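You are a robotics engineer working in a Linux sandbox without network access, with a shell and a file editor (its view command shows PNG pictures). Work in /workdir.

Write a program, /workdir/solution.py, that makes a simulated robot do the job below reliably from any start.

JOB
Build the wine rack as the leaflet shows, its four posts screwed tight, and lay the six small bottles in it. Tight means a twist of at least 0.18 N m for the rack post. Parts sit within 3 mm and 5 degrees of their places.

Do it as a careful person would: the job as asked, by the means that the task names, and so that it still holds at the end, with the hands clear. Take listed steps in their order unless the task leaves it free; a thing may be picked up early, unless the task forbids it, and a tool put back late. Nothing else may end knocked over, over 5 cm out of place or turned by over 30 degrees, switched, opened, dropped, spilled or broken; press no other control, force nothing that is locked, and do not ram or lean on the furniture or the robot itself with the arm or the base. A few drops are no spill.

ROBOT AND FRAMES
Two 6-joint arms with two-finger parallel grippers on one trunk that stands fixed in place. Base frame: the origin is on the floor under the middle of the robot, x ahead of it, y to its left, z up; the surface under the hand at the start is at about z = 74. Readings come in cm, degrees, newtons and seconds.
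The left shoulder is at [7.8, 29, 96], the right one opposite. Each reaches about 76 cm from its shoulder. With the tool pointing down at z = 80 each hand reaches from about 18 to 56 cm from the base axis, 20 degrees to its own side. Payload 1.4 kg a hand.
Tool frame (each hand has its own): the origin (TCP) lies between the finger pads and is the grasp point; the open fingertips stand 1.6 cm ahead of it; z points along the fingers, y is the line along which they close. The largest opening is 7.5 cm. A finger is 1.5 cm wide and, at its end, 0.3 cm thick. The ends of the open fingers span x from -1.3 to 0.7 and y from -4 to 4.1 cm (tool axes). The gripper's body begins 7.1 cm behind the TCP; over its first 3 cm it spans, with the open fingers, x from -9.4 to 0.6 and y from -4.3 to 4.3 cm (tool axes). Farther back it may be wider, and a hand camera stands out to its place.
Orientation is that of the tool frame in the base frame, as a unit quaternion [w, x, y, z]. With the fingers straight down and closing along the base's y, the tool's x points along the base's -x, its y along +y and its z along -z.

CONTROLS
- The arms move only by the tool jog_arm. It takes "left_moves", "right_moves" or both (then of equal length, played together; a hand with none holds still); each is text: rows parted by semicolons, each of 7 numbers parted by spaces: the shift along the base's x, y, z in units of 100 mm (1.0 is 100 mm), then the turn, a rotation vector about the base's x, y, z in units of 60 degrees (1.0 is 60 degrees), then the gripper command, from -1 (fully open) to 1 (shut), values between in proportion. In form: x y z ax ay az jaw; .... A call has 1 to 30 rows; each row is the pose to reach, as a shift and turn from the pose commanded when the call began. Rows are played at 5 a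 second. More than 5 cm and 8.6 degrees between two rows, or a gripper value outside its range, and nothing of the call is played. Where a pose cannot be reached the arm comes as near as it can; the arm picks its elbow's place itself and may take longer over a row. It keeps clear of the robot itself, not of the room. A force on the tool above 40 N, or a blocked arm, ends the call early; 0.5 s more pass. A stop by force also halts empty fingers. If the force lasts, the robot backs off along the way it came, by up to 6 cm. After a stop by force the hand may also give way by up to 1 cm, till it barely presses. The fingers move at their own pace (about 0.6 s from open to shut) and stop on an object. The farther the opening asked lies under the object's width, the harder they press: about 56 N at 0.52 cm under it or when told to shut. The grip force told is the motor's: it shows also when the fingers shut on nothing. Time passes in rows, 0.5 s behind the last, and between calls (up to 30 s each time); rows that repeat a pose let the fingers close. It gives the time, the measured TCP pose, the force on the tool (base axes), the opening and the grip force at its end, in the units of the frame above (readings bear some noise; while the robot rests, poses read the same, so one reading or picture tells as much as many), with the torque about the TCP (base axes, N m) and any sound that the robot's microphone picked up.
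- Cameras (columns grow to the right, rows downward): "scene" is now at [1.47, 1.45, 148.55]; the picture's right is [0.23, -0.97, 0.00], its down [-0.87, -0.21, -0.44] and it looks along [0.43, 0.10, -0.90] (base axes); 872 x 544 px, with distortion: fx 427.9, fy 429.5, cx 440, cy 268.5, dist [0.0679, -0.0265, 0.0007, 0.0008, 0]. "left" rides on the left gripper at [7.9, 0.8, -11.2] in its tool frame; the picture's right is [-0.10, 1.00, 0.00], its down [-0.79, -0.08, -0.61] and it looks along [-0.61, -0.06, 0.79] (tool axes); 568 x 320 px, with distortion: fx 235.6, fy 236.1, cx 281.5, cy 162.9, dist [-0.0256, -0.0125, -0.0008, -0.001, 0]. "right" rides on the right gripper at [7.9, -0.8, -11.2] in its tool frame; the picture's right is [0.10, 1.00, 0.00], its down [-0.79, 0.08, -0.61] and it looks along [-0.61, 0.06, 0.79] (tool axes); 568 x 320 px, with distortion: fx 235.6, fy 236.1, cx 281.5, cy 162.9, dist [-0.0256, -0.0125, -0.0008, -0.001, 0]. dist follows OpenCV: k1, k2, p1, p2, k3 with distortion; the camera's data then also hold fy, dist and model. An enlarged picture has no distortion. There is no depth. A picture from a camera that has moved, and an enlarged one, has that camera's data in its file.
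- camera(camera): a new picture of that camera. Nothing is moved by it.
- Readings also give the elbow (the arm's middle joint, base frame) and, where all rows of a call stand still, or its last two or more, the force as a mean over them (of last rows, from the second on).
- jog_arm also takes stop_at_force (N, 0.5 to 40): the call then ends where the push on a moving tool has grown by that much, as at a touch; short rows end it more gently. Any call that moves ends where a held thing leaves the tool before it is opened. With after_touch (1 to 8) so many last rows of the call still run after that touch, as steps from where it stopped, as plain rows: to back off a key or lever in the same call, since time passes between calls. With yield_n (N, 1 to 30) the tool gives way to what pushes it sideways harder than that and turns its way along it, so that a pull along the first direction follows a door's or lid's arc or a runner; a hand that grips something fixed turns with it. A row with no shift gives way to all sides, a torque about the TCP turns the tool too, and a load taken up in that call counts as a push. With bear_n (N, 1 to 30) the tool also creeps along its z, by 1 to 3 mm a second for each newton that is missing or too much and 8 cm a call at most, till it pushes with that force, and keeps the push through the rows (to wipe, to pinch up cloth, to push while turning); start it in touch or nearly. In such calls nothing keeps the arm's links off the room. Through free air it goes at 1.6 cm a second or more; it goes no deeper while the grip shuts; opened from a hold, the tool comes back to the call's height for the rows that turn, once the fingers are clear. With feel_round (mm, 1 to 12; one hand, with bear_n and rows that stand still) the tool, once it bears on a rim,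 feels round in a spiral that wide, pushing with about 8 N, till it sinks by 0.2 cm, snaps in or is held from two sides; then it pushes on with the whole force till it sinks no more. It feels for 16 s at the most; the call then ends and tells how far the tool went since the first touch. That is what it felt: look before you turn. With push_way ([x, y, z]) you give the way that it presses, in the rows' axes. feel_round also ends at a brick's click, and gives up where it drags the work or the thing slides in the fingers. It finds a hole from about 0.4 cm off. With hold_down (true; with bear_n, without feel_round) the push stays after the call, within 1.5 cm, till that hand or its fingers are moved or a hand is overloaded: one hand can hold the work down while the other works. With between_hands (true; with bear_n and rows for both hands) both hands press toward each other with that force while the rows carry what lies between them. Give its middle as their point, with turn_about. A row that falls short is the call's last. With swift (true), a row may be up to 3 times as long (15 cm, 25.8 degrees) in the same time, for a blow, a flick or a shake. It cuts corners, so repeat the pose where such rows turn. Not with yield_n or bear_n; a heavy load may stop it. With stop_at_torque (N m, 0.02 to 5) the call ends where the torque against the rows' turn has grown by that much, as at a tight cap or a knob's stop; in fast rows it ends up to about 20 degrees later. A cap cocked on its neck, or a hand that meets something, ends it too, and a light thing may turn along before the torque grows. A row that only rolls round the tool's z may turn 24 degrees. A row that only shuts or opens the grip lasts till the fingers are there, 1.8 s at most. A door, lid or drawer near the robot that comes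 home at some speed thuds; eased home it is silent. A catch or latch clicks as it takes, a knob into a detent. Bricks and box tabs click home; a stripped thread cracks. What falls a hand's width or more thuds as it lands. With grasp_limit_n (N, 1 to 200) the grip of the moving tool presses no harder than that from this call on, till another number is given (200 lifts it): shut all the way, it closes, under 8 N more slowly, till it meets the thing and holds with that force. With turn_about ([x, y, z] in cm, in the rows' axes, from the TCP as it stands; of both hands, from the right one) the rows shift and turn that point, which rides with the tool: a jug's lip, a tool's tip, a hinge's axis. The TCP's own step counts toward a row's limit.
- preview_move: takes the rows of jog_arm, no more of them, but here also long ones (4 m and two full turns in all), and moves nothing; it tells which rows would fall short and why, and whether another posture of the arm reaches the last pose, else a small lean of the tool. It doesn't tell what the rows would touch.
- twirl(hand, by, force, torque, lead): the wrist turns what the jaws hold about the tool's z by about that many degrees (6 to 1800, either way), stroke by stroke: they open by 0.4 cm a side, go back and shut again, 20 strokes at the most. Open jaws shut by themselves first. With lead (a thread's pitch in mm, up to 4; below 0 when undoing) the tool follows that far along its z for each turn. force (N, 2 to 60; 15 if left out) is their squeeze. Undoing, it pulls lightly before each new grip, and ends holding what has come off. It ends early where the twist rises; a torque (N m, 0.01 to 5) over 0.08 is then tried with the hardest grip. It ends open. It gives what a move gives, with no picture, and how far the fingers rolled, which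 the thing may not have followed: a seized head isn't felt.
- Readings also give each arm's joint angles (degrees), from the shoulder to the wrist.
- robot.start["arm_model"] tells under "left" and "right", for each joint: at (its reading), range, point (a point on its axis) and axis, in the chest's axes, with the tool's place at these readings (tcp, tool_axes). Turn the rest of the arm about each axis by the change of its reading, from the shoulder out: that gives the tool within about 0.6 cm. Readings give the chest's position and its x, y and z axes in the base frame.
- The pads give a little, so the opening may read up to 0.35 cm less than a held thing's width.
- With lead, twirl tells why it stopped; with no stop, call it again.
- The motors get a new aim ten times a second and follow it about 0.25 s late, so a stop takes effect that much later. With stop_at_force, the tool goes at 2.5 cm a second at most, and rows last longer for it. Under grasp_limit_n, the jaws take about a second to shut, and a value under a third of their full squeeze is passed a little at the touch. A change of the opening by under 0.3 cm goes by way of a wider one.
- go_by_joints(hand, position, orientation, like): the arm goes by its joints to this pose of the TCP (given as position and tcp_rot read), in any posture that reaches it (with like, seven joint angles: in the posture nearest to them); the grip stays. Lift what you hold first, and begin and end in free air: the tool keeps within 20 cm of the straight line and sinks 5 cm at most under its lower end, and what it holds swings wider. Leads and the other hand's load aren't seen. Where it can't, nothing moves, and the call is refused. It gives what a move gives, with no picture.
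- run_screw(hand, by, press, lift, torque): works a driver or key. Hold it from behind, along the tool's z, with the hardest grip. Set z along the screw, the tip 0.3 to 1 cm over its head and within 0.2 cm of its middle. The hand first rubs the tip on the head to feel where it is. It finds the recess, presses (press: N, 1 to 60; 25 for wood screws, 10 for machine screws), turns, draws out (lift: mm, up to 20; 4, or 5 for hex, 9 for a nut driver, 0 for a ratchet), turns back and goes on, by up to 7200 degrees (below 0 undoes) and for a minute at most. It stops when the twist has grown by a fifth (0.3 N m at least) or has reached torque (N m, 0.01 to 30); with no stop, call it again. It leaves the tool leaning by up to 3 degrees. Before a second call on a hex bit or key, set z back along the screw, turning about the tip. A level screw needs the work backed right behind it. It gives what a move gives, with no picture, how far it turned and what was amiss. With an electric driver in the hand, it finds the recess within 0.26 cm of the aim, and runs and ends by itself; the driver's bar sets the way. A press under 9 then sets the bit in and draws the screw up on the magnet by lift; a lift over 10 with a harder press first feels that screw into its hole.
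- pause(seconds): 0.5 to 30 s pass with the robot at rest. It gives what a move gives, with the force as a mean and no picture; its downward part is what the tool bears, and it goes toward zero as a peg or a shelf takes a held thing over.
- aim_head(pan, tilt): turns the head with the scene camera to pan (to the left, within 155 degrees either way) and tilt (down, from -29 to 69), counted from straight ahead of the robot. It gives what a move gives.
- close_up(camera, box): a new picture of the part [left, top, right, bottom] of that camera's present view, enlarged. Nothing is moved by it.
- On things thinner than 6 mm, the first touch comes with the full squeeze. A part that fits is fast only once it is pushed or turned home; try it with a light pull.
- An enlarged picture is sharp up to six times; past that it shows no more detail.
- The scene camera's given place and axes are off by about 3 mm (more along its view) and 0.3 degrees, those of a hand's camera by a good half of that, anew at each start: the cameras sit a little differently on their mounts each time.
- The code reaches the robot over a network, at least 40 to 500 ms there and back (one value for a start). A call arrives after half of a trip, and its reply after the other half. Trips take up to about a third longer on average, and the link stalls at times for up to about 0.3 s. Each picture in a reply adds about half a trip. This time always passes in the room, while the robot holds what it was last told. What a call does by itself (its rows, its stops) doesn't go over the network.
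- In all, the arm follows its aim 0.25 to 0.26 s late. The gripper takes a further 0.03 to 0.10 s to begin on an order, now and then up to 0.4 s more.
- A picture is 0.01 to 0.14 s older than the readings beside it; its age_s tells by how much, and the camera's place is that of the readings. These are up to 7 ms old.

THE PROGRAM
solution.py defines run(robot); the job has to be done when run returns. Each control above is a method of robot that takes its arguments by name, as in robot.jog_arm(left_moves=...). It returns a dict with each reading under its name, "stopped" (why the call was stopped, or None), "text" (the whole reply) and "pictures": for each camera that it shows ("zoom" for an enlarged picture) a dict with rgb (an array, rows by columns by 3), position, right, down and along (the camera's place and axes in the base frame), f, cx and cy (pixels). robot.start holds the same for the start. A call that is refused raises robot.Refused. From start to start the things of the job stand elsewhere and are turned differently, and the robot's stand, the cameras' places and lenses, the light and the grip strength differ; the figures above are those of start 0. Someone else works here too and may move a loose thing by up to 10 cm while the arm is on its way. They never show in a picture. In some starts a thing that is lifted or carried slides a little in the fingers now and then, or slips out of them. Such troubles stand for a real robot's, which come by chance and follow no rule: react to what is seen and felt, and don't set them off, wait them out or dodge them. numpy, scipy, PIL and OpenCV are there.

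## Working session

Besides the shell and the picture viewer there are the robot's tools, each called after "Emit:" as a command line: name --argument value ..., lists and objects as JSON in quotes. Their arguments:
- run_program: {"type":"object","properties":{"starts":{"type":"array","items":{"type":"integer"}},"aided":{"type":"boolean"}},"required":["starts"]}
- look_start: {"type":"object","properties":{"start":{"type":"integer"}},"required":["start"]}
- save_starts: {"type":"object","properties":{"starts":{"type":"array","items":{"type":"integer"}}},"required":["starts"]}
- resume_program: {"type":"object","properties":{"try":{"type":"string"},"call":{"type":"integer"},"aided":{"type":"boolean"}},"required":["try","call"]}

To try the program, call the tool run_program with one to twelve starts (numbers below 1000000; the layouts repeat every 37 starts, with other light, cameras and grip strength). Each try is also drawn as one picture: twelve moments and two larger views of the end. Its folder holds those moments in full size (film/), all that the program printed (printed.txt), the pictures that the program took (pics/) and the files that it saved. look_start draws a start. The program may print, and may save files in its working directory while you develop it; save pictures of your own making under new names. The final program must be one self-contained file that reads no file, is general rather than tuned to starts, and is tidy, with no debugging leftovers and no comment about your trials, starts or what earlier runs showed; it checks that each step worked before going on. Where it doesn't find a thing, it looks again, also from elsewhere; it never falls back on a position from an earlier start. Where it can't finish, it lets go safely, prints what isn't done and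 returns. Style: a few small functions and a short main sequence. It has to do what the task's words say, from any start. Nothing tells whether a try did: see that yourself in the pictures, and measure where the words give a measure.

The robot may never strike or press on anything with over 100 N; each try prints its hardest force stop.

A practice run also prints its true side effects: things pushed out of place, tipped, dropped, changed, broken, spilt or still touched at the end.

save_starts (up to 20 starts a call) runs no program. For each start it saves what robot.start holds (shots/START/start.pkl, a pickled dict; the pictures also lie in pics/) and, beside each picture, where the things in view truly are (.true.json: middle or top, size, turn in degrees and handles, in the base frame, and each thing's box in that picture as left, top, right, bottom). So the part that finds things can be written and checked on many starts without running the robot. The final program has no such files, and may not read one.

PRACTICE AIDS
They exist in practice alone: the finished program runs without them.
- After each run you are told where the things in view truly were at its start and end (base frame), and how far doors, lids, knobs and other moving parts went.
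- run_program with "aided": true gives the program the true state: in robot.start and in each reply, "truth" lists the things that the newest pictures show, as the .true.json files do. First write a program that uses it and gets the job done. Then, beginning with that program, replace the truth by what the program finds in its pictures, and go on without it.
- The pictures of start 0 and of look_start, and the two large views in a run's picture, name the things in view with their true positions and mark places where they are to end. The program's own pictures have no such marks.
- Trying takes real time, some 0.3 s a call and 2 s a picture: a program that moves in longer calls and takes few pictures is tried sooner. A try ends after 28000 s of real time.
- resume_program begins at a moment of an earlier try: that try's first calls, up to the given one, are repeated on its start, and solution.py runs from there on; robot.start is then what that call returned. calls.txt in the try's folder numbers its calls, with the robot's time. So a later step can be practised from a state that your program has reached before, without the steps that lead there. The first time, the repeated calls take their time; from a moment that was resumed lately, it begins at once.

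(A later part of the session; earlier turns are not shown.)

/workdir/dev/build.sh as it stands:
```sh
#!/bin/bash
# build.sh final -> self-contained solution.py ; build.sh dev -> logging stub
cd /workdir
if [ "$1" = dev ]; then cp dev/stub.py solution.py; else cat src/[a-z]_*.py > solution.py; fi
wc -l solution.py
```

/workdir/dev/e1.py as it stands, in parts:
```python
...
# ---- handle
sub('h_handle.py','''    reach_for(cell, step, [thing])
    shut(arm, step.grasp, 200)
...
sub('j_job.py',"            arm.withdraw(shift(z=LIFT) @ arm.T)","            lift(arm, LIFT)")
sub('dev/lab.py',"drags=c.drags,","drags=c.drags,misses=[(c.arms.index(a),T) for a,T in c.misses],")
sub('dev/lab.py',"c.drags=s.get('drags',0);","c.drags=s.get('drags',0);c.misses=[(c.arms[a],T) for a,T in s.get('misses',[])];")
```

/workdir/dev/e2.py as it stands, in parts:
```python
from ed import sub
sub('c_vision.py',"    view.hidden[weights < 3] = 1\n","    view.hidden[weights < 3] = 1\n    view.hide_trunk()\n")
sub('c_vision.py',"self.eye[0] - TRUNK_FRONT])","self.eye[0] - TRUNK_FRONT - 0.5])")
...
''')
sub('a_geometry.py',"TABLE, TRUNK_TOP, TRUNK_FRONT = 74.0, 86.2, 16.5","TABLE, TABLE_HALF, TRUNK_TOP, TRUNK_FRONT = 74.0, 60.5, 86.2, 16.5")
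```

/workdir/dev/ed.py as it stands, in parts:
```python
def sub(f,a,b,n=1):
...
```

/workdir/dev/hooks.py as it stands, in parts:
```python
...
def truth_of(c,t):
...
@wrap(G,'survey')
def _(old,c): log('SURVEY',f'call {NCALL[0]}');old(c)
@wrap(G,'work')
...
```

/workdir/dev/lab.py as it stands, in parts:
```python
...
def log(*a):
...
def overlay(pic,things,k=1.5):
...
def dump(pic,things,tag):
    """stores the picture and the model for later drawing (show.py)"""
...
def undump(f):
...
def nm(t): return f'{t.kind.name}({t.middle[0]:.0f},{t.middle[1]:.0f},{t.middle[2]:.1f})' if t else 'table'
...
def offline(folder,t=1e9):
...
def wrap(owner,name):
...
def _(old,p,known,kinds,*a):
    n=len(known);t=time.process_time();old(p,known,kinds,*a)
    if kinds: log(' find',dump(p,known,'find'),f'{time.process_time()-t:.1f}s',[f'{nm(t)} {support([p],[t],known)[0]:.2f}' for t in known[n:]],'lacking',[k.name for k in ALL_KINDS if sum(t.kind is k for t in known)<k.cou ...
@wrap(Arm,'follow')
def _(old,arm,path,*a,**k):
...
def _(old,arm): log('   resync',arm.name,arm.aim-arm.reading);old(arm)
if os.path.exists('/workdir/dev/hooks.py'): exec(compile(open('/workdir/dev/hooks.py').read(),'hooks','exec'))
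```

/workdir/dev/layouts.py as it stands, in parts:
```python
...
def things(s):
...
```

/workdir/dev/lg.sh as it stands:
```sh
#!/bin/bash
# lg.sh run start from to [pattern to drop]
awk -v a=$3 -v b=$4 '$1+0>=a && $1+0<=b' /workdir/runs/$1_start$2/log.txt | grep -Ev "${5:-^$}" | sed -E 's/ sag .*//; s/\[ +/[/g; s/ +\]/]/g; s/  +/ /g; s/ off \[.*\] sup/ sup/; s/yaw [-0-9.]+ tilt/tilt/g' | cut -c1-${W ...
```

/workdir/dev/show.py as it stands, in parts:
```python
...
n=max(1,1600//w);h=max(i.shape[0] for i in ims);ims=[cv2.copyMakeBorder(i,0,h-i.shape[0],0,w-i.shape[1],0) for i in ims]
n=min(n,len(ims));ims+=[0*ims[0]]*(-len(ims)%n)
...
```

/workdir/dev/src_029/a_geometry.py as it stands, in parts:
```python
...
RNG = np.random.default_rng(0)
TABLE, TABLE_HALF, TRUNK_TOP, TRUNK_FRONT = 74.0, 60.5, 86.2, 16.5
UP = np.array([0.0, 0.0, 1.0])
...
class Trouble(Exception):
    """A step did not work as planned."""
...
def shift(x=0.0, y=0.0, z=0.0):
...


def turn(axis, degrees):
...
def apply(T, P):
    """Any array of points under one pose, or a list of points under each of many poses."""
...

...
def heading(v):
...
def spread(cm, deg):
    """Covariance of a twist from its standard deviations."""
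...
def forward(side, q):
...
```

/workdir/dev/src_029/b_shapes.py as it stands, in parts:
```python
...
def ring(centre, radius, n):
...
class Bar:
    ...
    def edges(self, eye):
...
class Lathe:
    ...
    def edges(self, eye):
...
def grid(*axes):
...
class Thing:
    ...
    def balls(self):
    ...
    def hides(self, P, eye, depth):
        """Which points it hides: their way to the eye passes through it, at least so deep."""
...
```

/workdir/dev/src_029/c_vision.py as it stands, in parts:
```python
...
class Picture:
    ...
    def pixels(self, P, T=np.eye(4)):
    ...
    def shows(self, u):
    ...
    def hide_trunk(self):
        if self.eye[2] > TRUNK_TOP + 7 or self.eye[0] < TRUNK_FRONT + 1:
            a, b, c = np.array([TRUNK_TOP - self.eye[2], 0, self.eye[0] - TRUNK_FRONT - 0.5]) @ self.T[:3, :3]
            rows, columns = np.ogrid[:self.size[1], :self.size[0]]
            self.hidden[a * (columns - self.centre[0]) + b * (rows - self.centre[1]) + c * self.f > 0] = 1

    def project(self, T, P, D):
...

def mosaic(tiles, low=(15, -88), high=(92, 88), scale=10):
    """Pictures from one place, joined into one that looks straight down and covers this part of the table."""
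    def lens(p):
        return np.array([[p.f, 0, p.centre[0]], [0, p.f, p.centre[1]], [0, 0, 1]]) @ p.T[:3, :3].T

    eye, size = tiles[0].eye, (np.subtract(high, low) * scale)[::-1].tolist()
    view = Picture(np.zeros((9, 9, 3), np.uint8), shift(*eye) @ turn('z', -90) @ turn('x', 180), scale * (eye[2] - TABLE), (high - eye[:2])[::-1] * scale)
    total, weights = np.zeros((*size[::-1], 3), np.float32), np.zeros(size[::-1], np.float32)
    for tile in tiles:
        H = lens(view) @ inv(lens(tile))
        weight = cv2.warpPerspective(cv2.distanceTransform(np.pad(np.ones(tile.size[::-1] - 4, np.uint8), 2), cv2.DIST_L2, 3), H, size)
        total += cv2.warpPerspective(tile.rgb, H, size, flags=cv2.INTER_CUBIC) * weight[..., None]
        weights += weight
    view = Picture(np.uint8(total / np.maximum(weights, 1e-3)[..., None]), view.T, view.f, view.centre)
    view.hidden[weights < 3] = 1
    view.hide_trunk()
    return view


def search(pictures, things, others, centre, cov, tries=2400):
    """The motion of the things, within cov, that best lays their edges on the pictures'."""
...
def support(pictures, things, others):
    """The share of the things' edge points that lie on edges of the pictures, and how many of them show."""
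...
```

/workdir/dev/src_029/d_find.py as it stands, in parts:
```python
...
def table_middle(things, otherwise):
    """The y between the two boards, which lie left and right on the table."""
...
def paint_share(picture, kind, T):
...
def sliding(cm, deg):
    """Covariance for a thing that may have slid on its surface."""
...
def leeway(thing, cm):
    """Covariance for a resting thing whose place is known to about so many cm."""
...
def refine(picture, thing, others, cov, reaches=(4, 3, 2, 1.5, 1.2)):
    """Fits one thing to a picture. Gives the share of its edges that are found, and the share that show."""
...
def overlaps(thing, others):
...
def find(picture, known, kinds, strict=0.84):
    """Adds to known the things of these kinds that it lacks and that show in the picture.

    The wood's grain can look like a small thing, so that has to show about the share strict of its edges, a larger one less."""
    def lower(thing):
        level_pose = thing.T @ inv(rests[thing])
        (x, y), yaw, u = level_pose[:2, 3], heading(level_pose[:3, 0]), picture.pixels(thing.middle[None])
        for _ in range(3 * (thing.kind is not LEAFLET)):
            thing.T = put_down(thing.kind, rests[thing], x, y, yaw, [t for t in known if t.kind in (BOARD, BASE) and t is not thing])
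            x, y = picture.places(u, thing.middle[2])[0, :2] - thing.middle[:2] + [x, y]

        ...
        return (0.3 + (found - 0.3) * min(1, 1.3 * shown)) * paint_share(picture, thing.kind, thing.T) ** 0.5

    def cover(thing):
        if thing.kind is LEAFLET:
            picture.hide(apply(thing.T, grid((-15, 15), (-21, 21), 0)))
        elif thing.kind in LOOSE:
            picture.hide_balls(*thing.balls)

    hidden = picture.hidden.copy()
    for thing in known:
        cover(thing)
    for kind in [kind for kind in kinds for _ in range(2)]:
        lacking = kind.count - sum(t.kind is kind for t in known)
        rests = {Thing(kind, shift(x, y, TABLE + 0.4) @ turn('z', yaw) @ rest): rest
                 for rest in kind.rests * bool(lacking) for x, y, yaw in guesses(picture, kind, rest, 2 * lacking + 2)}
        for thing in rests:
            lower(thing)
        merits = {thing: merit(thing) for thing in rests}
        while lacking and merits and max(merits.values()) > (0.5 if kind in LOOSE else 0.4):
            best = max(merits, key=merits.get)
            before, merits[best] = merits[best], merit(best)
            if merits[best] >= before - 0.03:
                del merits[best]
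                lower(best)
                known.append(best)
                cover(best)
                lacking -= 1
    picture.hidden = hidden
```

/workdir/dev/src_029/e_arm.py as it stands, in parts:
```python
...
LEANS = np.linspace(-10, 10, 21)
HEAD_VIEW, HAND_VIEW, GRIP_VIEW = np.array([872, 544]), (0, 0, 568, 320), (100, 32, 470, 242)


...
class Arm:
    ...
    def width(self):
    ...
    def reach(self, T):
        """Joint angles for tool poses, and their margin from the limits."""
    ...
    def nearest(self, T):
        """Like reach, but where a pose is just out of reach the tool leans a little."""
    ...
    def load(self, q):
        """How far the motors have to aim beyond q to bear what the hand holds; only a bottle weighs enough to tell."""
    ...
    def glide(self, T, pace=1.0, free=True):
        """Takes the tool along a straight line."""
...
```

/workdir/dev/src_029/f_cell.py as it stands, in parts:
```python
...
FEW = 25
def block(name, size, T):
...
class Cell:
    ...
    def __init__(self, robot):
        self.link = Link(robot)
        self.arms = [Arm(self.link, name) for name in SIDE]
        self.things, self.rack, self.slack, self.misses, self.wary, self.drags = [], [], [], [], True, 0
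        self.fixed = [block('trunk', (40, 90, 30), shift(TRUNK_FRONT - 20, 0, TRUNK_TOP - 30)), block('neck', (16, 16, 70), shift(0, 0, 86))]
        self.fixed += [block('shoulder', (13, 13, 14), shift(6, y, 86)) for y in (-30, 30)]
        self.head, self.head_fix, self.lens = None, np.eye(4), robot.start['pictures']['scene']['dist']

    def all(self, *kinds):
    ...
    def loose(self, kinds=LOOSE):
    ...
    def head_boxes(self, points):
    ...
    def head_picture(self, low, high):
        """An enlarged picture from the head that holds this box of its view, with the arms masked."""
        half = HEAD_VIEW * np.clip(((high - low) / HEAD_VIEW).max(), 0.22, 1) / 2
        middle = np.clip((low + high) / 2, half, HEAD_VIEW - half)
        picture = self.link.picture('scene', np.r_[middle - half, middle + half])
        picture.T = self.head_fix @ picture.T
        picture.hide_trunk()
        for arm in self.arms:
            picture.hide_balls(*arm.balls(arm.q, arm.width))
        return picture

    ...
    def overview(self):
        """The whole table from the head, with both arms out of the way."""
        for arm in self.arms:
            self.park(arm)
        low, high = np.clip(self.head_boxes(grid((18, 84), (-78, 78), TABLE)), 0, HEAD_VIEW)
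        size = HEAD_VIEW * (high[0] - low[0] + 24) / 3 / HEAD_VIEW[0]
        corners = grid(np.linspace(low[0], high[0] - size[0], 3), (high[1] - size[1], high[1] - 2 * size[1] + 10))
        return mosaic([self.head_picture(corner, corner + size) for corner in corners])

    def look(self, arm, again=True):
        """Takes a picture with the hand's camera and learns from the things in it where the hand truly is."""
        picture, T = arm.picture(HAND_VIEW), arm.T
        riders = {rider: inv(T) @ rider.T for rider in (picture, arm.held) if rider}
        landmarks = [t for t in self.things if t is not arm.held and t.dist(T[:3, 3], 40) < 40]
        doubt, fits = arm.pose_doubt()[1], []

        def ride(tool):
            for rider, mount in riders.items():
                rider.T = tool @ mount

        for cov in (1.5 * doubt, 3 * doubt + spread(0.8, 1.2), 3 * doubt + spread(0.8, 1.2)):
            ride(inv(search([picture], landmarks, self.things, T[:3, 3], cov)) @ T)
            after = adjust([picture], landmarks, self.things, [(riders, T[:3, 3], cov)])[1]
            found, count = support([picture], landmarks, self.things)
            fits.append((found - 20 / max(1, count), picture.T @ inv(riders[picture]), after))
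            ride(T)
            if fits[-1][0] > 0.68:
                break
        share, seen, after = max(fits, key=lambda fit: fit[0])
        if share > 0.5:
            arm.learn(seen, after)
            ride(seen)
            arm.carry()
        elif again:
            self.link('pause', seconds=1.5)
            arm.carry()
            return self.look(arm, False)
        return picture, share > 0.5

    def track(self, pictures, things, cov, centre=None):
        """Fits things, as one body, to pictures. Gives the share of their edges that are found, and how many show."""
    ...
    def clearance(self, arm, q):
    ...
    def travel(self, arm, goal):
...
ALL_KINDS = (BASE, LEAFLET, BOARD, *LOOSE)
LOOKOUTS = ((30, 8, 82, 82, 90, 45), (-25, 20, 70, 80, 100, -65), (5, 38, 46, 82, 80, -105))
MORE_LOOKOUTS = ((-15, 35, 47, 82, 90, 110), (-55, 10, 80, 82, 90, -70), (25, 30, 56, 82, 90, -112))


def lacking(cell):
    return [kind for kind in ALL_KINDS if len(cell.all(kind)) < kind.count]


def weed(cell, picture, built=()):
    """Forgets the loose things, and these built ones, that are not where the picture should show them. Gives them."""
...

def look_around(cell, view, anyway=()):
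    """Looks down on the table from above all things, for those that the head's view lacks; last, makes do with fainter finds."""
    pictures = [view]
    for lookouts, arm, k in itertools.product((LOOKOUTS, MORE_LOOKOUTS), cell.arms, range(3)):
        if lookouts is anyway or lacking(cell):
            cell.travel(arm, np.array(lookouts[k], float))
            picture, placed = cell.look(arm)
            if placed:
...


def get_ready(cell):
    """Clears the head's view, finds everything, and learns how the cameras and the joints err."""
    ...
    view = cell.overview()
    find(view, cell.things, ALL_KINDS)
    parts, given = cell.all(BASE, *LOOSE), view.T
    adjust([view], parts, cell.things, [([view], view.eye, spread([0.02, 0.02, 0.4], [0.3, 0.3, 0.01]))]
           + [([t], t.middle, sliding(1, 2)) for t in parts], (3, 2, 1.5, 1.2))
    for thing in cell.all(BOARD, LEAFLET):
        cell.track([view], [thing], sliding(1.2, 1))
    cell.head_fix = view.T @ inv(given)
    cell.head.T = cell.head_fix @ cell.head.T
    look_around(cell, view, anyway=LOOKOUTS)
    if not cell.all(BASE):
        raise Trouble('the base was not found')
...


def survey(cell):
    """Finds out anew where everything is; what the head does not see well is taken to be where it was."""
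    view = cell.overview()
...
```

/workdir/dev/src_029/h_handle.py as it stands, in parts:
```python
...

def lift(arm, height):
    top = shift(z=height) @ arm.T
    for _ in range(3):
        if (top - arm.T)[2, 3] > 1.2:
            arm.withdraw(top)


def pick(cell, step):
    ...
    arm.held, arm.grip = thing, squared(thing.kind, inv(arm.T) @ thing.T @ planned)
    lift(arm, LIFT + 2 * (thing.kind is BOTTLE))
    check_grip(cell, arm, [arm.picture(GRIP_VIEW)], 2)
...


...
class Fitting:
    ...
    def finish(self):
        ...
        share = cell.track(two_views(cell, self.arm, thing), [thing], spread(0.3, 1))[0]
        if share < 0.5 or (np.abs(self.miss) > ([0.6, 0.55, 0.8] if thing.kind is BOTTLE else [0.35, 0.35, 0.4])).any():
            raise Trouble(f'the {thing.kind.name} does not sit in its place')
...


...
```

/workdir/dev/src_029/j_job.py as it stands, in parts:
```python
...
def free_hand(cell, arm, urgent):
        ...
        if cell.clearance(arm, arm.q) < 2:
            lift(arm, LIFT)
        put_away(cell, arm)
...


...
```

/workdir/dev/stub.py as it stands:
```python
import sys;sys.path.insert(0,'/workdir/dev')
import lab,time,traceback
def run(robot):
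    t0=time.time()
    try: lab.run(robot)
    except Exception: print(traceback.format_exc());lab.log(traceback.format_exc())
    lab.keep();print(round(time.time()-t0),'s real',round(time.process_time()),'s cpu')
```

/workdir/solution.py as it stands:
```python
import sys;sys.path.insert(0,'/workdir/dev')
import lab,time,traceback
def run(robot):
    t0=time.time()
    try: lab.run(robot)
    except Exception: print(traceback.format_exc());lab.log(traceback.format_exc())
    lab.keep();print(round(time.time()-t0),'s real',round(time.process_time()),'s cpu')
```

View /workdir/runs/029_start125/pics/009_zoom.png

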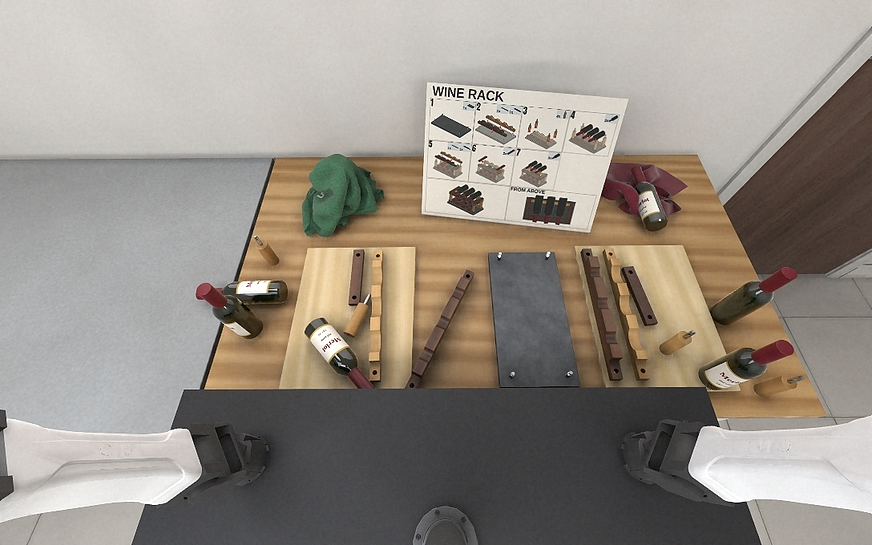

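```bash
cd /workdir/dev; cat > t45.py <<'E'
import pickle,numpy as np
R=pickle.load(open('lead1.pkl','rb'))+pickle.load(open('lead2.pkl','rb'))
def top(r,smin=0.6,res=3.5):
    s=sorted([f for f,sh,rs in r[5] if sh>smin and rs>res],reverse=True)+[0,0];return s[0],s[1]
for k in sorted({r[2] for r in R}):
    T=np.array([top(r) for r in R if r[1] and r[2]==k]);P=[r for r in R if not r[1] and r[2]==k]
    print(k,'true n',len(T),'best pct',np.percentile(T[:,0],[1,5,20,50]).round(2),'second',np.percentile(T[:,1],[1,5,10,20,50]).round(2),'none second',(T[:,1]==0).sum())
    P.sort(key=lambda r:-top(r)[1])
    print('  phantoms',len(P))
    for r in P[:7]: print('    ',r[0],r[3].round(0),'src',r[4],' '.join(f'{f:.2f}/{s:.1f}/{x:.0f}' for f,s,x in r[5] if s>0.4))
E
python3 t45.py
```

```text
bottle true n 174 best pct [0.71 0.77 0.82 0.87] second [0.   0.   0.   0.7  0.79] none second 20
  phantoms 8
     027_start24 [25. 34. 76.] src 5 0.39/1.0/9 0.52/1.0/4 0.41/1.0/4 0.40/0.8/4 0.72/0.8/2
     027_start24 [ 27. -41.  76.] src 6 0.30/1.0/9 0.29/0.5/2 0.41/1.0/4 0.30/1.0/5 0.82/0.6/4
     027_start20 [77. 22. 76.] src 1 0.30/1.0/7 0.75/0.7/3 0.29/0.7/4 0.48/1.0/3
     025_start38 [ 82. -36.  76.] src 5 0.06/0.7/7 0.09/1.0/2 0.19/0.6/3 0.60/0.7/3
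     025_start48 [ 82. -30.  76.] src 4 0.21/0.7/7 0.48/0.6/2 0.59/0.7/3 0.39/0.5/3
     027_start24 [26.  5. 76.] src 1 0.23/1.0/10 0.87/0.5/5 0.27/1.0/3 0.63/0.5/5 0.40/1.0/3
     029_start111 [ 82. -34.  76.] src 5 0.12/0.7/7 0.07/0.6/2 0.28/0.6/3 0.56/0.8/3
bottle rail true n 58 best pct [0.88 0.92 0.94 0.95] second [0.83 0.87 0.89 0.9  0.92] none second 0
  phantoms 73
     027_start19 [ 40. -16.  75.] src 3 0.47/0.7/9 0.61/0.6/4 0.61/0.7/2 0.55/0.8/3 0.55/0.7/4
     025_start47 [58. 17. 75.] src 1 0.19/1.0/8 0.59/0.7/4 0.54/1.0/5 0.56/0.8/3 0.76/0.6/3
     025_start47 [58. 18. 75.] src 4 0.19/1.0/8 0.57/0.7/4 0.35/0.4/3 0.54/1.0/5 0.52/0.8/3 0.77/0.6/3
     027_start22 [ 25. -31.  75.] src 4 0.34/1.0/9 0.51/0.5/2 0.64/1.0/4 0.53/0.6/4 0.27/0.5/4
     027_start35 [51. -0. 75.] src 3 0.28/0.7/9 0.46/0.7/4 0.61/1.0/4 0.38/0.7/4 0.51/1.0/4
     027_start24 [ 30. -45.  75.] src 5 0.27/1.0/8 0.70/0.4/2 0.48/0.8/4 0.63/1.0/5 0.52/0.4/4
     029_start34 [46. 21. 75.] src 6 0.50/0.7/8 0.46/0.8/4 0.32/0.4/5 0.45/0.8/3 0.35/0.7/2 0.42/1.0/3
cross tie true n 58 best pct [0.92 0.95 0.97 0.98] second [0.   0.61 0.8  0.87 0.94] none second 3
  phantoms 47
     025_start51 [57.  3. 75.] src 6 0.06/1.0/8 0.35/0.7/4 0.79/1.0/4 0.25/0.7/4 0.78/1.0/4
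     027_start88 [57.  5. 75.] src 6 0.04/1.0/8 0.44/0.5/4 0.76/1.0/4 0.30/0.7/3 0.78/1.0/4
     029_start112 [51. -1. 75.] src 6 0.06/0.9/8 0.21/1.0/4 0.72/1.0/4 0.27/0.7/4 0.73/1.0/4
     027_start21 [ 28. -40.  75.] src 5 0.33/1.0/9 0.95/0.6/2 0.52/1.0/4 0.79/1.0/4 0.32/0.5/4
     029_start124 [ 27. -34.  75.] src 5 0.33/1.0/9 0.85/0.8/2 0.51/1.0/4 0.68/0.8/4 0.43/0.4/4
     027_start24 [29.  2. 75.] src 2 0.46/1.0/10 0.49/1.0/5 0.69/1.0/3 0.60/1.0/5 0.85/1.0/3
     025_start54 [ 54. -10.  75.] src 6 0.35/1.0/8 0.48/0.9/4 0.91/0.9/3 0.54/1.0/4 0.86/0.6/4
neck rail true n 58 best pct [0.33 0.91 0.92 0.94] second [0.   0.83 0.87 0.89 0.91] none second 2
  phantoms 24
     029_start124 [56. -3. 75.] src 3 0.15/1.0/8 0.43/0.9/4 0.75/1.0/4 0.42/0.9/4 0.55/1.0/4
     029_start124 [55.  4. 76.] src 6 0.18/0.9/8 0.30/0.8/4 0.54/0.8/4 0.28/0.8/4 0.56/1.0/4
     029_start112 [ 33. -44.  76.] src 4 0.33/0.9/8 0.46/1.0/4 0.40/0.8/5
     029_start36 [55. -3. 76.] src 3 0.10/0.7/8 0.29/0.6/4 0.62/0.9/4 0.17/0.6/4 0.40/0.9/4
     029_start32 [52.  5. 76.] src 6 0.31/0.9/8 0.39/0.7/4 0.38/1.0/4 0.45/0.9/4 0.51/1.0/3
     025_start47 [57. 11. 76.] src 6 0.21/1.0/8 0.38/0.7/4 0.43/1.0/4 0.33/0.8/3 0.62/0.8/3
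     025_start55 [57. 16. 76.] src 6 0.21/1.0/8 0.37/0.7/4 0.44/1.0/4 0.38/0.8/3 0.58/0.9/3
post true n 116 best pct [0.   0.75 0.88 0.94] second [0.   0.   0.65 0.8  0.88] none second 11
  phantoms 112
     029_start36 [ 32. -22.  75.] src 5 0.41/0.4/9 0.63/0.6/4 0.57/0.8/2 0.40/0.8/3 0.48/0.6/5 0.74/0.8/4 0.35/0.8/4
     029_start36 [52. 21. 76.] src 3 0.53/0.7/8 0.63/0.6/4 0.64/0.9/5 0.67/0.6/3 0.82/0.5/2 0.53/0.7/3
     027_start20 [46.  5. 75.] src 6 0.45/0.9/9 0.65/1.0/4 0.73/0.5/4 0.54/0.8/4 0.72/0.7/3
     027_start35 [44. 43. 75.] src 4 0.29/0.5/8 0.57/0.8/4 0.54/0.8/4 0.29/0.4/5 0.66/1.0/3 0.73/0.8/2 0.00/0.6/2
     029_start112 [48.  9. 75.] src 5 0.22/1.0/9 0.60/1.0/4 0.50/1.0/4 0.47/1.0/4 0.80/0.7/2 0.57/1.0/3
     025_start55 [38. 20. 75.] src 6 0.40/0.6/9 0.55/0.6/4 0.49/0.8/4 0.41/1.0/4 0.45/0.7/2 0.57/1.0/3
     027_start27 [44. 48. 75.] src 1 0.48/0.7/8 0.57/1.0/3 0.58/1.0/4 0.50/0.9/3
```

```bash
cd /workdir/dev; ./lg.sh 029 137 2195 2207 move | tail -12; python3 - <<'E'
from lab import *
c=offline('029_start137',2195.2)
for t in c.loose(): print(nm(t),overlaps(t,[o for o in c.things if o is not t]))
E
for f in ../runs/02[579]_*; do grep -m1 " find " $f/log.txt | sed -E 's/.*lacking//' ; done | sort | uniq -c | sort -rn
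```

```text
 2195.2 track 642 base(37,-3,76.1) 13 [-0.01 -0.03 0. 0. -0. 0.2] 0.75 802
 2195.2 views [-0.01 0.05 -0.13 0.15 -0.25 0.08 -0. 0. 0.01 0.03 0.04 -0.02]
 2195.2 track 643 644 cross tie(37,-16,86.7) 1 [-0.14 0.06 0.36 0.08 0.95 0.17] 0.96 223
 2195.2 TROUBLE call 1166 the cross tie does not sit in its place
 2195.2 FINISH cross tie(37,-16,86.7) miss [-0.1 -0.17 0.45 -0.09 -0.17 0.27] true-model [0.61 0.18 -0.26] tilt 0 | base true-model [0.42 0.17 -0.] tilt 0
 2195.2 SURVEY call 1166
 2206.1 track 645 base(37,-3,76.1) 13 [-0. 0.07 0. 0. -0. -0.07] 0.87 1264
 2206.1 track 646 board(34,30,74.4) 1 [0.02 0.03 -0. -0. 0. -0.05] 0.89 119
 2206.1 track 647 board(35,-35,74.4) 1 [-0. 0.2 -0. 0. 0. -0.02] 0.65 127
 2206.1 find 648 0.9s ['bottle(48,-53,83.2) 0.87', 'bottle(37,-61,76.5) 0.75', 'bottle(22,41,84.0) 0.76'] lacking ['cross tie']
bottle(48,-53,83.2) False
bottle(22,41,84.0) False
bottle(37,-61,76.5) False
cross tie(37,-16,86.7) True
     22  []
      8  ['post']
      2  ['bottle']
      1  ['neck rail']
      1  ['neck rail', 'cross tie']
      1  ['cross tie']
      1  ['bottle', 'post']
```

```bash
cd /workdir/dev; cat ed.py; cat > e4.py <<'E'
from ed import sub
sub('a_geometry',"TABLE, TABLE_HALF, TRUNK_TOP, TRUNK_FRONT = 74.0, 60.5, 86.2, 16.5","TABLE, TABLE_HALF, TRUNK_TOP, TRUNK_FRONT, TRUNK_HALF = 74.0, 60.5, 86.2, 16.5, 44.0")
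sub('c_vision','''        if self.eye[2] > TRUNK_TOP + 7 or self.eye[0] < TRUNK_FRONT + 1:
            a, b, c = np.array([TRUNK_TOP - self.eye[2], 0, self.eye[0] - TRUNK_FRONT - 0.5]) @ self.T[:3, :3]
            rows, columns = np.ogrid[:self.size[1], :self.size[0]]
            self.hidden[a * (columns - self.centre[0]) + b * (rows - self.centre[1]) + c * self.f > 0] = 1
''','''        x, y, z = self.eye - [TRUNK_FRONT + 0.5, 0, TRUNK_TOP]
        if z > 7 * (x > 0.5):
            walls = np.array([(-z, 0, x), (0, -z, y - TRUNK_HALF), (0, z, -y - TRUNK_HALF)]) @ self.T[:3, :3]
            rows, columns = np.ogrid[:self.size[1], :self.size[0]]
            self.hidden[np.all([a * (columns - self.centre[0]) + c * self.f > b * (self.centre[1] - rows) for a, b, c in walls], 0)] = 1
''')
sub('c_vision',"low=(15, -88)","low=(11, -88)")
sub('d_find','''    """Adds to known the things of these kinds that it lacks and that show in the picture.
''','''    """The things of these kinds that show in the picture and are not yet known.
''')
sub('d_find','''    hidden = picture.hidden.copy()
    for thing in known:''','''    hidden, known, count = picture.hidden.copy(), list(known), len(known)
    for thing in known:''')
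sub('d_find','''                lacking -= 1
    picture.hidden = hidden
''','''                lacking -= 1
    picture.hidden = hidden
    return known[count:]


def leaning_posts(picture, known):
    """Posts that seem to have toppled against the leaflet, the likeliest first."""
    cov, merits = spread([1.5, 1.5, 0.1], [12, 12, 0.1]), {}
    for leaflet in (t for t in known if t.kind is LEAFLET):
        for foot in apply(leaflet.T, grid(-LEAFLET.size[0] / 2, np.linspace(-20, 20, 14), 0)):
            post = Thing(POST, shift(*foot) @ turn('z', heading(leaflet.T[:3, 0])) @ shift(-4, 0, 0.9) @ turn('y', 45))
            post.T = search([picture], [post], known, post.T[:3, 3], cov, 1200) @ post.T
            found, shown = refine(picture, post, known, cov)
            merits[post] = found * (shown > 0.5) * paint_share(picture, POST, post.T) ** 0.5
    return sorted((post for post in merits if merits[post] > 0.5), key=merits.get, reverse=True)
''')
sub('e_arm','''HEAD_VIEW, HAND_VIEW, GRIP_VIEW = np.array([872, 544]), (0, 0, 568, 320), (100, 32, 470, 242)
''','''HEAD_VIEW, HAND_VIEW, GRIP_VIEW = np.array([872, 544]), np.array([568, 320]), (100, 32, 470, 242)
HAND_CAMERA = shift(7.9, 0, -11.2) @ turn('y', -37.7)


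def framing(low, high, view, least):
    """A box of the view's shape that holds this one; it takes up at least that share of the view's width."""
    half = view * np.clip(((high - low) / view).max(), least, 1) / 2
    middle = np.clip((low + high) / 2, half, view - half)
    return np.r_[middle - half, middle + half]
''')
sub('f_cell','''        half = HEAD_VIEW * np.clip(((high - low) / HEAD_VIEW).max(), 0.22, 1) / 2
        middle = np.clip((low + high) / 2, half, HEAD_VIEW - half)
        picture = self.link.picture('scene', np.r_[middle - half, middle + half])
''','''        picture = self.link.picture('scene', framing(low, high, HEAD_VIEW, 0.22))
''')
sub('f_cell',"grid((18, 84), (-78, 78), TABLE)","grid((12, 84), (-78, 78), TABLE)")
sub('f_cell',"arm.picture(HAND_VIEW), arm.T","arm.picture((0, 0, *HAND_VIEW)), arm.T")
sub('f_cell',"block('trunk', (40, 90, 30)","block('trunk', (40, 2 * TRUNK_HALF + 2, 30)")
s=open('/workdir/src/f_cell.py').read()
i=s.index("MORE_LOOKOUTS = ");j=s.index("def lacking(")
s=s[:i]+"SPOTS = grid(np.arange(14, 80, 3), np.arange(-75, 76, 3), TABLE + 2)\n\n\n"+s[j:]
i=s.index("def look_around(");j=s.index("def get_ready(")
s=s[:i]+'''def follow_leads(cell, view, hints, arm=None):
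    """Takes in the lacking things that seem to show in a view of the head or of this arm, if an enlarged picture bears them out."""
    leads = [t for t in hints if view.shows(view.pixels(t.middle[None]))] + find(view, cell.things, lacking(cell), 0.6)
    for lead in leads + (leaning_posts(view, cell.things)[:2] if POST in lacking(cell) else []):
        if lead.kind in lacking(cell) and not overlaps(lead, cell.loose()):
            outline = apply(lead.T, lead.edges(view.eye)[0])
            low, high = (view.pixels(outline).min(0), view.pixels(outline).max(0)) if arm else cell.head_boxes(outline)
            picture = arm.picture(framing(low - 15, high + 15, HAND_VIEW, 0.3)) if arm else cell.head_picture(low - 15, high + 15)
            trial = Thing(lead.kind, lead.T)
            share, count = cell.track([picture], [trial], leeway(trial, 0.4))
            if share > (0.58 if lead.kind is BOTTLE else 0.68) and count > max(FEW, 0.4 * len(outline)):
                cell.things.append(trial)


def in_sight(cell, eye, points):
    return ~np.any([t.hides(points, eye, 0) for t in cell.fixed[:1] + cell.things], 0)


def next_lookout(cell, interest, tries=500):
    """The arm and its joint angles, high above all things, from which its camera sees the spots of most interest; and those spots."""
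    options = []
    for arm in cell.arms:
        tools = shift(*RNG.uniform((15, -70, 98), (65, 70, 106), (tries, 3)).T) @ turn('z', RNG.uniform(0, 360, tries))
        tools = tools @ turn('y', RNG.uniform(155, 205, tries))
        q, margin = arm.reach(tools)
        centres, radii = arm.balls(q)
        ok = (margin > 8) & ((centres[..., 2] - radii).min(1) > TABLE + 21) & (cell.clearance(arm, q) > 3.5)
        for joints, camera in zip(q[ok], tools[ok] @ HAND_CAMERA):
            up, aside, ahead = apply(inv(camera), SPOTS).T
            seen = (np.abs(aside) < 0.9 * ahead) & (np.abs(up - 0.22 * ahead) < 0.3 * ahead) & (np.hypot(aside, ahead) < 46)
            seen[seen] = in_sight(cell, camera[:3, 3], SPOTS[seen])
            options.append((arm, joints, seen))
    return max(options, key=lambda option: interest[option[2]].sum())


def look_from(cell, arm, joints, hints=()):
    cell.travel(arm, np.array(joints, float))
    picture, placed = cell.look(arm)
    if placed:
        weed(cell, picture)
    follow_leads(cell, picture, hints, arm)


def look_around(cell, view, hints=()):
    """Looks with the hands' cameras for the things that are lacking, above all where the head's view is blocked."""
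    blind = ~(view.shows(view.pixels(SPOTS)) & in_sight(cell, view.eye, SPOTS))
    interest = 0.1 + ndimage.maximum_filter(blind.reshape(len(np.unique(SPOTS[:, 0])), -1), 3).ravel()
    interest *= np.abs(SPOTS[:, 1] - table_middle(cell.things, 0)) < TABLE_HALF
    for _ in range(12):
        if lacking(cell):
            arm, joints, seen = next_lookout(cell, interest)
            interest[seen] *= 0.2
            look_from(cell, arm, joints, hints)


'''+s[j:]
open('/workdir/src/f_cell.py','w').write(s)
sub('f_cell',"    find(view, cell.things, ALL_KINDS)\n","    cell.things = find(view, [], ALL_KINDS)\n")
sub('f_cell','''    for thing in cell.all(BOARD, LEAFLET):
        cell.track([view], [thing], sliding(1.2, 1))
''','''    for thing in cell.all(BOARD, LEAFLET):
        cell.track([view], [thing], sliding(3 if thing.kind is BOARD else 1.2, 1))
''')
sub('f_cell','''    look_around(cell, view, anyway=LOOKOUTS)
''','''    follow_leads(cell, view, [])
    for arm, joints in itertools.product(cell.arms, LOOKOUTS):
        look_from(cell, arm, joints)
    look_around(cell, view)
''')
s=open('/workdir/src/f_cell.py').read()
i=s.index("def survey(")
s=s[:i]+'''def survey(cell, trusting):
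    """Finds out anew where everything is. If trusting, what the head does not see well is taken to be where it was."""
    view = cell.overview()
    if not any(cell.track([view], cell.rack, sliding(cm, 3 * cm))[0] > 0.6 for cm in (0.5, 2, 5, 5, 8, 8)):
        raise Trouble('the rack was not found')
    for board in cell.all(BOARD):
        cell.track([view], [board], sliding(0.4, 1))
    weed(cell, view)
    before = cell.loose()
    cell.things = [t for t in cell.things if t not in before]
    cell.things += find(view, cell.things, lacking(cell))
    for thing in before * trusting:
        if thing.kind in lacking(cell) and not overlaps(thing, cell.loose()):
            cell.things.append(thing)
    follow_leads(cell, view, before)
    look_around(cell, view, before)
'''
open('/workdir/src/f_cell.py','w').write(s)
sub('j_job',"                survey(cell)\n","                survey(cell, troubles[-2:] != [True] * 2)\n")
sub('h_handle',"[0.35, 0.35, 0.4]","[0.4, 0.4, 0.6]")
sub('h_handle','''def lift(arm, height):
    top = shift(z=height) @ arm.T
    for _ in range(3):
''','''def lift(cell, arm, height):
    """Raises what the hand holds; from under something it is first drawn out sideways."""
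    def crush(aside):
        way = np.r_[np.linspace(0 * UP, aside, 4), aside + np.linspace(0 * UP, height * UP, 6)]
        q, margin = arm.nearest(shift(*way.T) @ arm.T)
        gaps = cell.gaps(*arm.balls(q, arm.width, loaded=True), [arm.held])
        return sum(max(0, min(gap[0], 0) - 0.3 - gap.min()) for gap in gaps.values()) + 0.1 * norm(aside) + 9 * (margin[:4].min() < 0)

    aside = min(np.vstack([0 * UP, *(ring(0.3 * UP, radius, 12)[0] for radius in (1.5, 3, 4.5, 6))]), key=crush)
    if aside.any():
        arm.glide(shift(*aside) @ arm.T, 0.7, free=False)
    top = shift(z=height) @ arm.T
    for _ in range(3):
''')
sub('h_handle',"    lift(arm, LIFT + 2 *","    lift(cell, arm, LIFT + 2 *")
sub('j_job',"lift(arm, LIFT)","lift(cell, arm, LIFT)")
E
python3 e4.py; grep -n "HAND_VIEW\|lift(" ../src/*.py | cut -c1-140
```

```text
def sub(f,a,b,n=1):
    f='/workdir/'+(f if '/' in f else 'src/'+f);s=open(f).read();assert s.count(a)>=1,(f,a)
    if n: assert s.count(a)==n,(f,a,s.count(a))
    open(f,'w').write(s.replace(a,b))
../src/e_arm.py:10:HEAD_VIEW, HAND_VIEW, GRIP_VIEW = np.array([872, 544]), (0, 0, 568, 320), (100, 32, 470, 242)
../src/f_cell.py:73:        picture, T = arm.picture(HAND_VIEW), arm.T
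../src/h_handle.py:83:def lift(arm, height):
../src/h_handle.py:96:    lift(arm, LIFT + 2 * (thing.kind is BOTTLE))
../src/j_job.py:85:            lift(arm, LIFT)Traceback (most recent call last):
  File "/workdir/dev/e4.py", line 2, in <module>
    sub('a_geometry',"TABLE, TABLE_HALF, TRUNK_TOP, TRUNK_FRONT = 74.0, 60.5, 86.2, 16.5","TABLE, TABLE_HALF, TRUNK_TOP, TRUNK_FRONT, TRUNK_HALF = 74.0, 60.5, 86.2, 16.5, 44.0")
    ~~~^^^^^^^^^^^^^^^^^^^^^^^^^^^^^^^^^^^^^^^^^^^^^^^^^^^^^^^^^^^^^^^^^^^^^^^^^^^^^^^^^^^^^^^^^^^^^^^^^^^^^^^^^^^^^^^^^^^^^^^^^^^^^^^^^^^^^^^^^^^^^^^^^^^^^^^^^^^^^^^^^^^^^^^^^^
  File "/workdir/dev/ed.py", line 2, in sub
    f='/workdir/'+(f if '/' in f else 'src/'+f);s=open(f).read();assert s.count(a)>=1,(f,a)
                                                  ~~~~^^^
FileNotFoundError: [Errno 2] No such file or directory: '/workdir/src/a_geometry'
```

```bash
cd /workdir/dev; sed -i "s#'src/'+f)#'src/'+f.removesuffix('.py')+'.py')#" ed.py; python3 e4.py; cat > e5.py <<'E'
from ed import sub
sub('dev/lab.py','''    n=len(known);t=time.process_time();old(p,known,kinds,*a)
    if kinds: log(' find',dump(p,known,'find'),f'{time.process_time()-t:.1f}s',[f'{nm(t)} {support([p],[t],known)[0]:.2f}' for t in known[n:]],'lacking',[k.name for k in ALL_KINDS if sum(t.kind is k for t in known)<k.count])
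''','''    t=time.process_time();new=old(p,known,kinds,*a);known=known+new
    if kinds: log(' find',dump(p,known,'find'),*a,f'{time.process_time()-t:.1f}s',[f'{nm(t)} {support([p],[t],known)[0]:.2f}' for t in new],'lacking',[k.name for k in ALL_KINDS if sum(t.kind is k for t in known)<k.count])
    return new
''')
sub('dev/hooks.py',"def _(old,c): log('SURVEY',f'call {NCALL[0]}');old(c)","def _(old,c,*a): log('SURVEY',f'call {NCALL[0]}',*a);old(c,*a)\n@wrap(G,'follow_leads')\ndef _(old,c,*a):\n    n=len(c.things);old(c,*a)\n    if c.things[n:]: log(' ADDED',[f'{nm(t)} {truth_of(c,t)}' for t in c.things[n:]],'lacking',[k.name for k in lacking(c)])\n@wrap(G,'next_lookout')\ndef _(old,c,i,*a):\n    t=time.process_time();r=old(c,i,*a);log(' LOOKOUT',r[0].name,r[1].round(),forward(r[0].side,r[1])[:3,3].round(),i[r[2]].sum().round(1),i.sum().round(1),f'{time.process_time()-t:.1f}s');return r")
E
python3 e5.py; cat > t46.py <<'E'
from lab import *
import lab
# leaning posts on stored views, wide board search, lookouts
for f in sys.argv[1:]:
    view,th=undump(glob.glob(f'/workdir/runs/{f}/d/001_*')[0])
    c=offline(f,60);c.things=th;t0=time.process_time()
    L=leaning_posts(view,th);s=f'{time.process_time()-t0:.1f}s '+' '.join(f'{nm(t)} {np.degrees(np.arccos(t.T[2,2])):.0f} {support([view],[t],th)[0]:.2f}' for t in L[:3])
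    out=[]
    for b in c.all(BOARD):
        T=b.T;r=c.track([view],[b],sliding(1.2,1));T1=b.T;b.T=T;r2=c.track([view],[b],sliding(3,1))
        if norm((b.T-T1)[:3,3])>.3: out.append(f'{nm(b)} {(b.T-T1)[:2,3]} {r[0]:.2f}->{r2[0]:.2f}')
    print(f,s,out,flush=True)
E
cd ../runs; A=$(ls -d 029_* 027_* 025_*); cd ../dev; set -- $A; h=$(( $# / 2 )); python3 t46.py "${@:1:$h}" > o1.txt 2>&1 &  python3 t46.py "${@:$((h+1))}" > o2.txt 2>&1; wait; cat o1.txt o2.txt | grep -v 's  \[\]'
```

```text
029_start34 0.5s post(67,-19,78.2) 50 0.90 post(67,-19,78.6) 46 0.83 []
029_start36 0.5s  ['board(42,-40,74.4) [0.31 0.  ] 0.55->0.67']
```

```bash
cd /workdir/dev; cat > t47.py <<'E'
from lab import *
f='029_start34'
view,th=undump(glob.glob(f'/workdir/runs/{f}/d/001_*')[0])
c=offline(f,60);c.things=th
for b in c.all(BOARD):
    T=b.T;print(nm(b),heading(T[:3,0]).round(1),support([view],[b],th))
    for cm in (1.2,3,3,3,5,5):
        b.T=T;r=c.track([view],[b],sliding(cm,1));print('   ',cm,b.middle,r)
cv2.imwrite('t.png',overlay(view,th,.85))
c=offline(f,60)
interest=np.ones(len(SPOTS))
blind = ~(view.shows(view.pixels(SPOTS)) & in_sight(c, view.eye, SPOTS))
interest = 0.1 + ndimage.maximum_filter(blind.reshape(len(np.unique(SPOTS[:, 0])), -1), 3).ravel()
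interest *= np.abs(SPOTS[:, 1] - table_middle(c.things, 0)) < TABLE_HALF
lab_log=sys.modules['lab'];lab_log.log=print
for _ in range(12):
    arm,j,seen=next_lookout(c,interest);interest[seen]*=.2
print('\n'.join(''.join('#' if v>.5 else '+' if v>.15 else '.' if v>.05 else ' ' for v in r[::-1]) for r in interest.reshape(22,-1)[::-1]))
E
python3 t47.py
```

```text
board(46,-30,74.4) -0.4 (np.float64(0.23076923076923078), 143)
    1.2 [ 46.4  -30.31  74.4 ] (np.float64(0.6524822695035462), 141)
    3 [ 46.4  -30.31  74.4 ] (np.float64(0.6524822695035462), 141)
    3 [ 46.4  -30.31  74.4 ] (np.float64(0.6524822695035462), 141)
    3 [ 46.4  -30.58  74.4 ] (np.float64(0.7191780821917808), 146)
    5 [ 46.4  -30.31  74.4 ] (np.float64(0.6524822695035462), 141)
    5 [ 46.4  -30.31  74.4 ] (np.float64(0.6524822695035462), 141)
board(41,34,74.4) -0.4 (np.float64(0.6758620689655173), 145)
    1.2 [45.26 34.55 74.4 ] (np.float64(0.6099290780141844), 141)
    3 [45.87 34.54 74.4 ] (np.float64(0.6214285714285714), 140)
    3 [45.87 34.54 74.4 ] (np.float64(0.6214285714285714), 140)
    3 [45.87 34.54 74.4 ] (np.float64(0.6214285714285714), 140)
    5 [45.87 34.54 74.4 ] (np.float64(0.6214285714285714), 140)
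    5 [45.87 34.54 74.4 ] (np.float64(0.6214285714285714), 140)Traceback (most recent call last):
  File "/workdir/dev/t47.py", line 17, in <module>
    arm,j,seen=next_lookout(c,interest);interest[seen]*=.2
               ~~~~~~~~~~~~^^^^^^^^^^^^
  File "/workdir/dev/lab.py", line 69, in <lambda>
    new=lambda *a,**k:f(old,*a,**k)
                      ~^^^^^^^^^^^^
  File "hooks", line 29, in _
    def undump(f):
    
  File "/workdir/src/f_cell.py", line 236, in next_lookout
    return max(options, key=lambda option: interest[option[2]].sum())
ValueError: max() iterable argument is empty
```

View /workdir/dev/t.png

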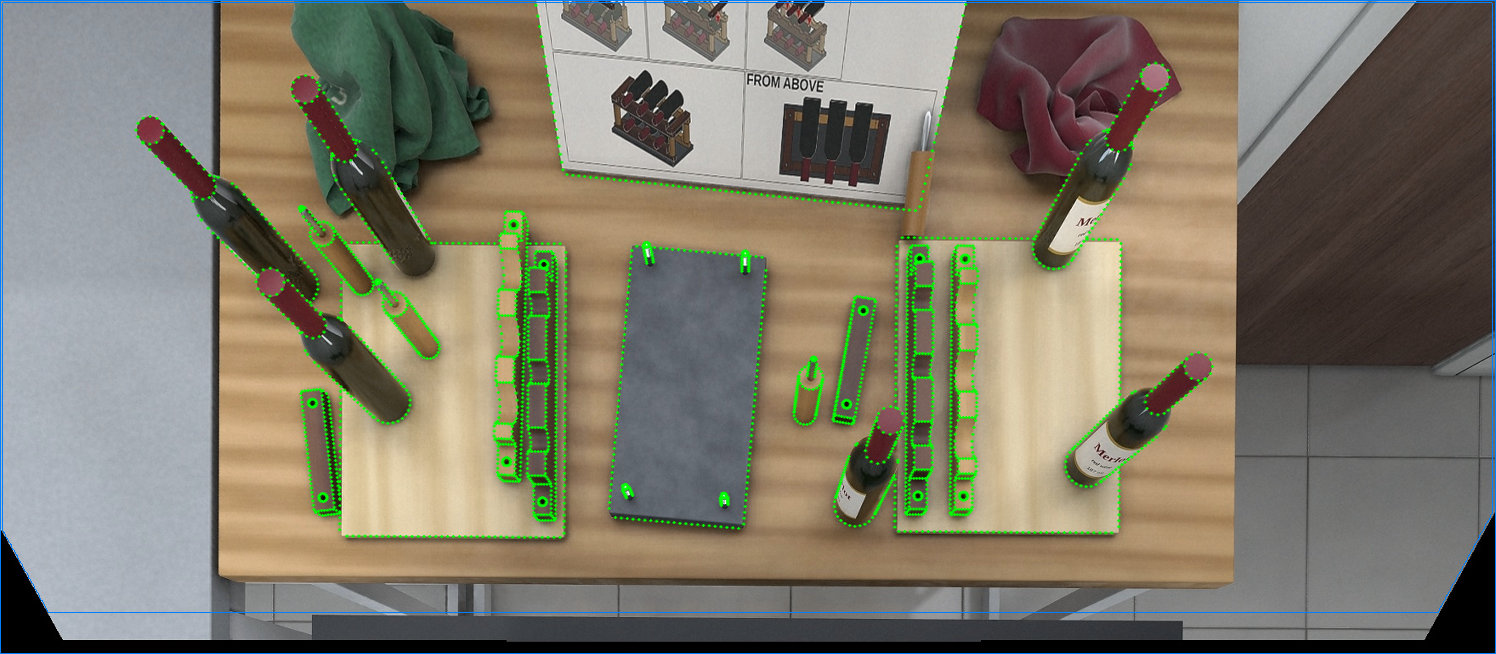

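```bash
cd /workdir/dev; python3 - <<'E'
from ed import sub
sub('f_cell',"(cell.clearance(arm, q) > 3.5)","(cell.clearance(arm, q) > 2.8)")
E
python3 t47.py | tail -34
```

```text
 LOOKOUT left [-33.  17.  88.  77.  69.  87.] [ 40.  40. 100.] 78.7 568.0 0.3s
 LOOKOUT right [  -0.    9.   94.   72.  113. -102.] [ 40. -40. 101.] 64.0 505.0 0.3s
 LOOKOUT right [ 16.  11.  89.  80. 101. -92.] [ 39. -28. 101.] 60.4 453.8 0.2s
 LOOKOUT left [ 53.   8.  97.  77.  99. -73.] [28. 11. 98.] 44.1 405.5 0.2s
 LOOKOUT left [-11.  22.  84.  69.  72. 108.] [48. 29. 98.] 40.8 370.2 0.3s
 LOOKOUT left [ -30.  -20.  126.   68.  114. -106.] [19. 50. 99.] 26.2 337.5 0.2s
 LOOKOUT left [57. 25. 72. 73. 89. -8.] [27. -2. 98.] 22.1 316.6 0.2s
 LOOKOUT left [29. 40. 50. 73. 88. -6.] [47.  7. 98.] 29.1 298.9 0.3s
 LOOKOUT right [  5.  23.  77.  60. 104.  33.] [ 48. -28.  98.] 21.3 275.6 0.2s
 LOOKOUT left [-21.  31.  67.  80.  71.  97.] [ 49.  36. 100.] 19.9 258.5 0.3s
 LOOKOUT right [ -16.   -4.  105.   76.  108. -102.] [ 30. -46. 102.] 14.8 242.6 0.3s
 LOOKOUT left [  4.  25.  79.  73.  74. 102.] [46. 18. 98.] 13.9 230.8 0.3s
     ..###+ . ...#################....####...      
     ..##++    . +##############++  .#####...      
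     ##.+ +          ++++#######++   +##+....      
     ##++ +#            +++##+++    +##++....      
     ##+   ##   #+          ...     +#+   ...      
     ##+   +#   #++     +++  ..++   +#    ...      
     ####+#     ##+     +#+    ++#         ..      
     ++#        ##+       +    #+#+                
     .++        ##    .        #+#+                
     . ++   +    #    .        ++#+                
     ..++ ++    ##    ..       ++#+                
          ##    ##    .    #+   +#+                
          ++    ##              +#+  +             
                ##             ++#+  +#     .      
                ##     +++    +#+#+   #     .      
                 #     +++   ##+ #+         .      
                       +++   +    +         .      
                                            .      
                           .                .      
     ++++++++++++      +++##++++  ++        #      
     ++++++++++++ ++  ++++###++++ ++        #      
     ++++++#############################+++++      
```

```bash
cd /workdir; echo 0 > dev/limit.txt; dev/build.sh dev
```

```text
7 solution.py
```

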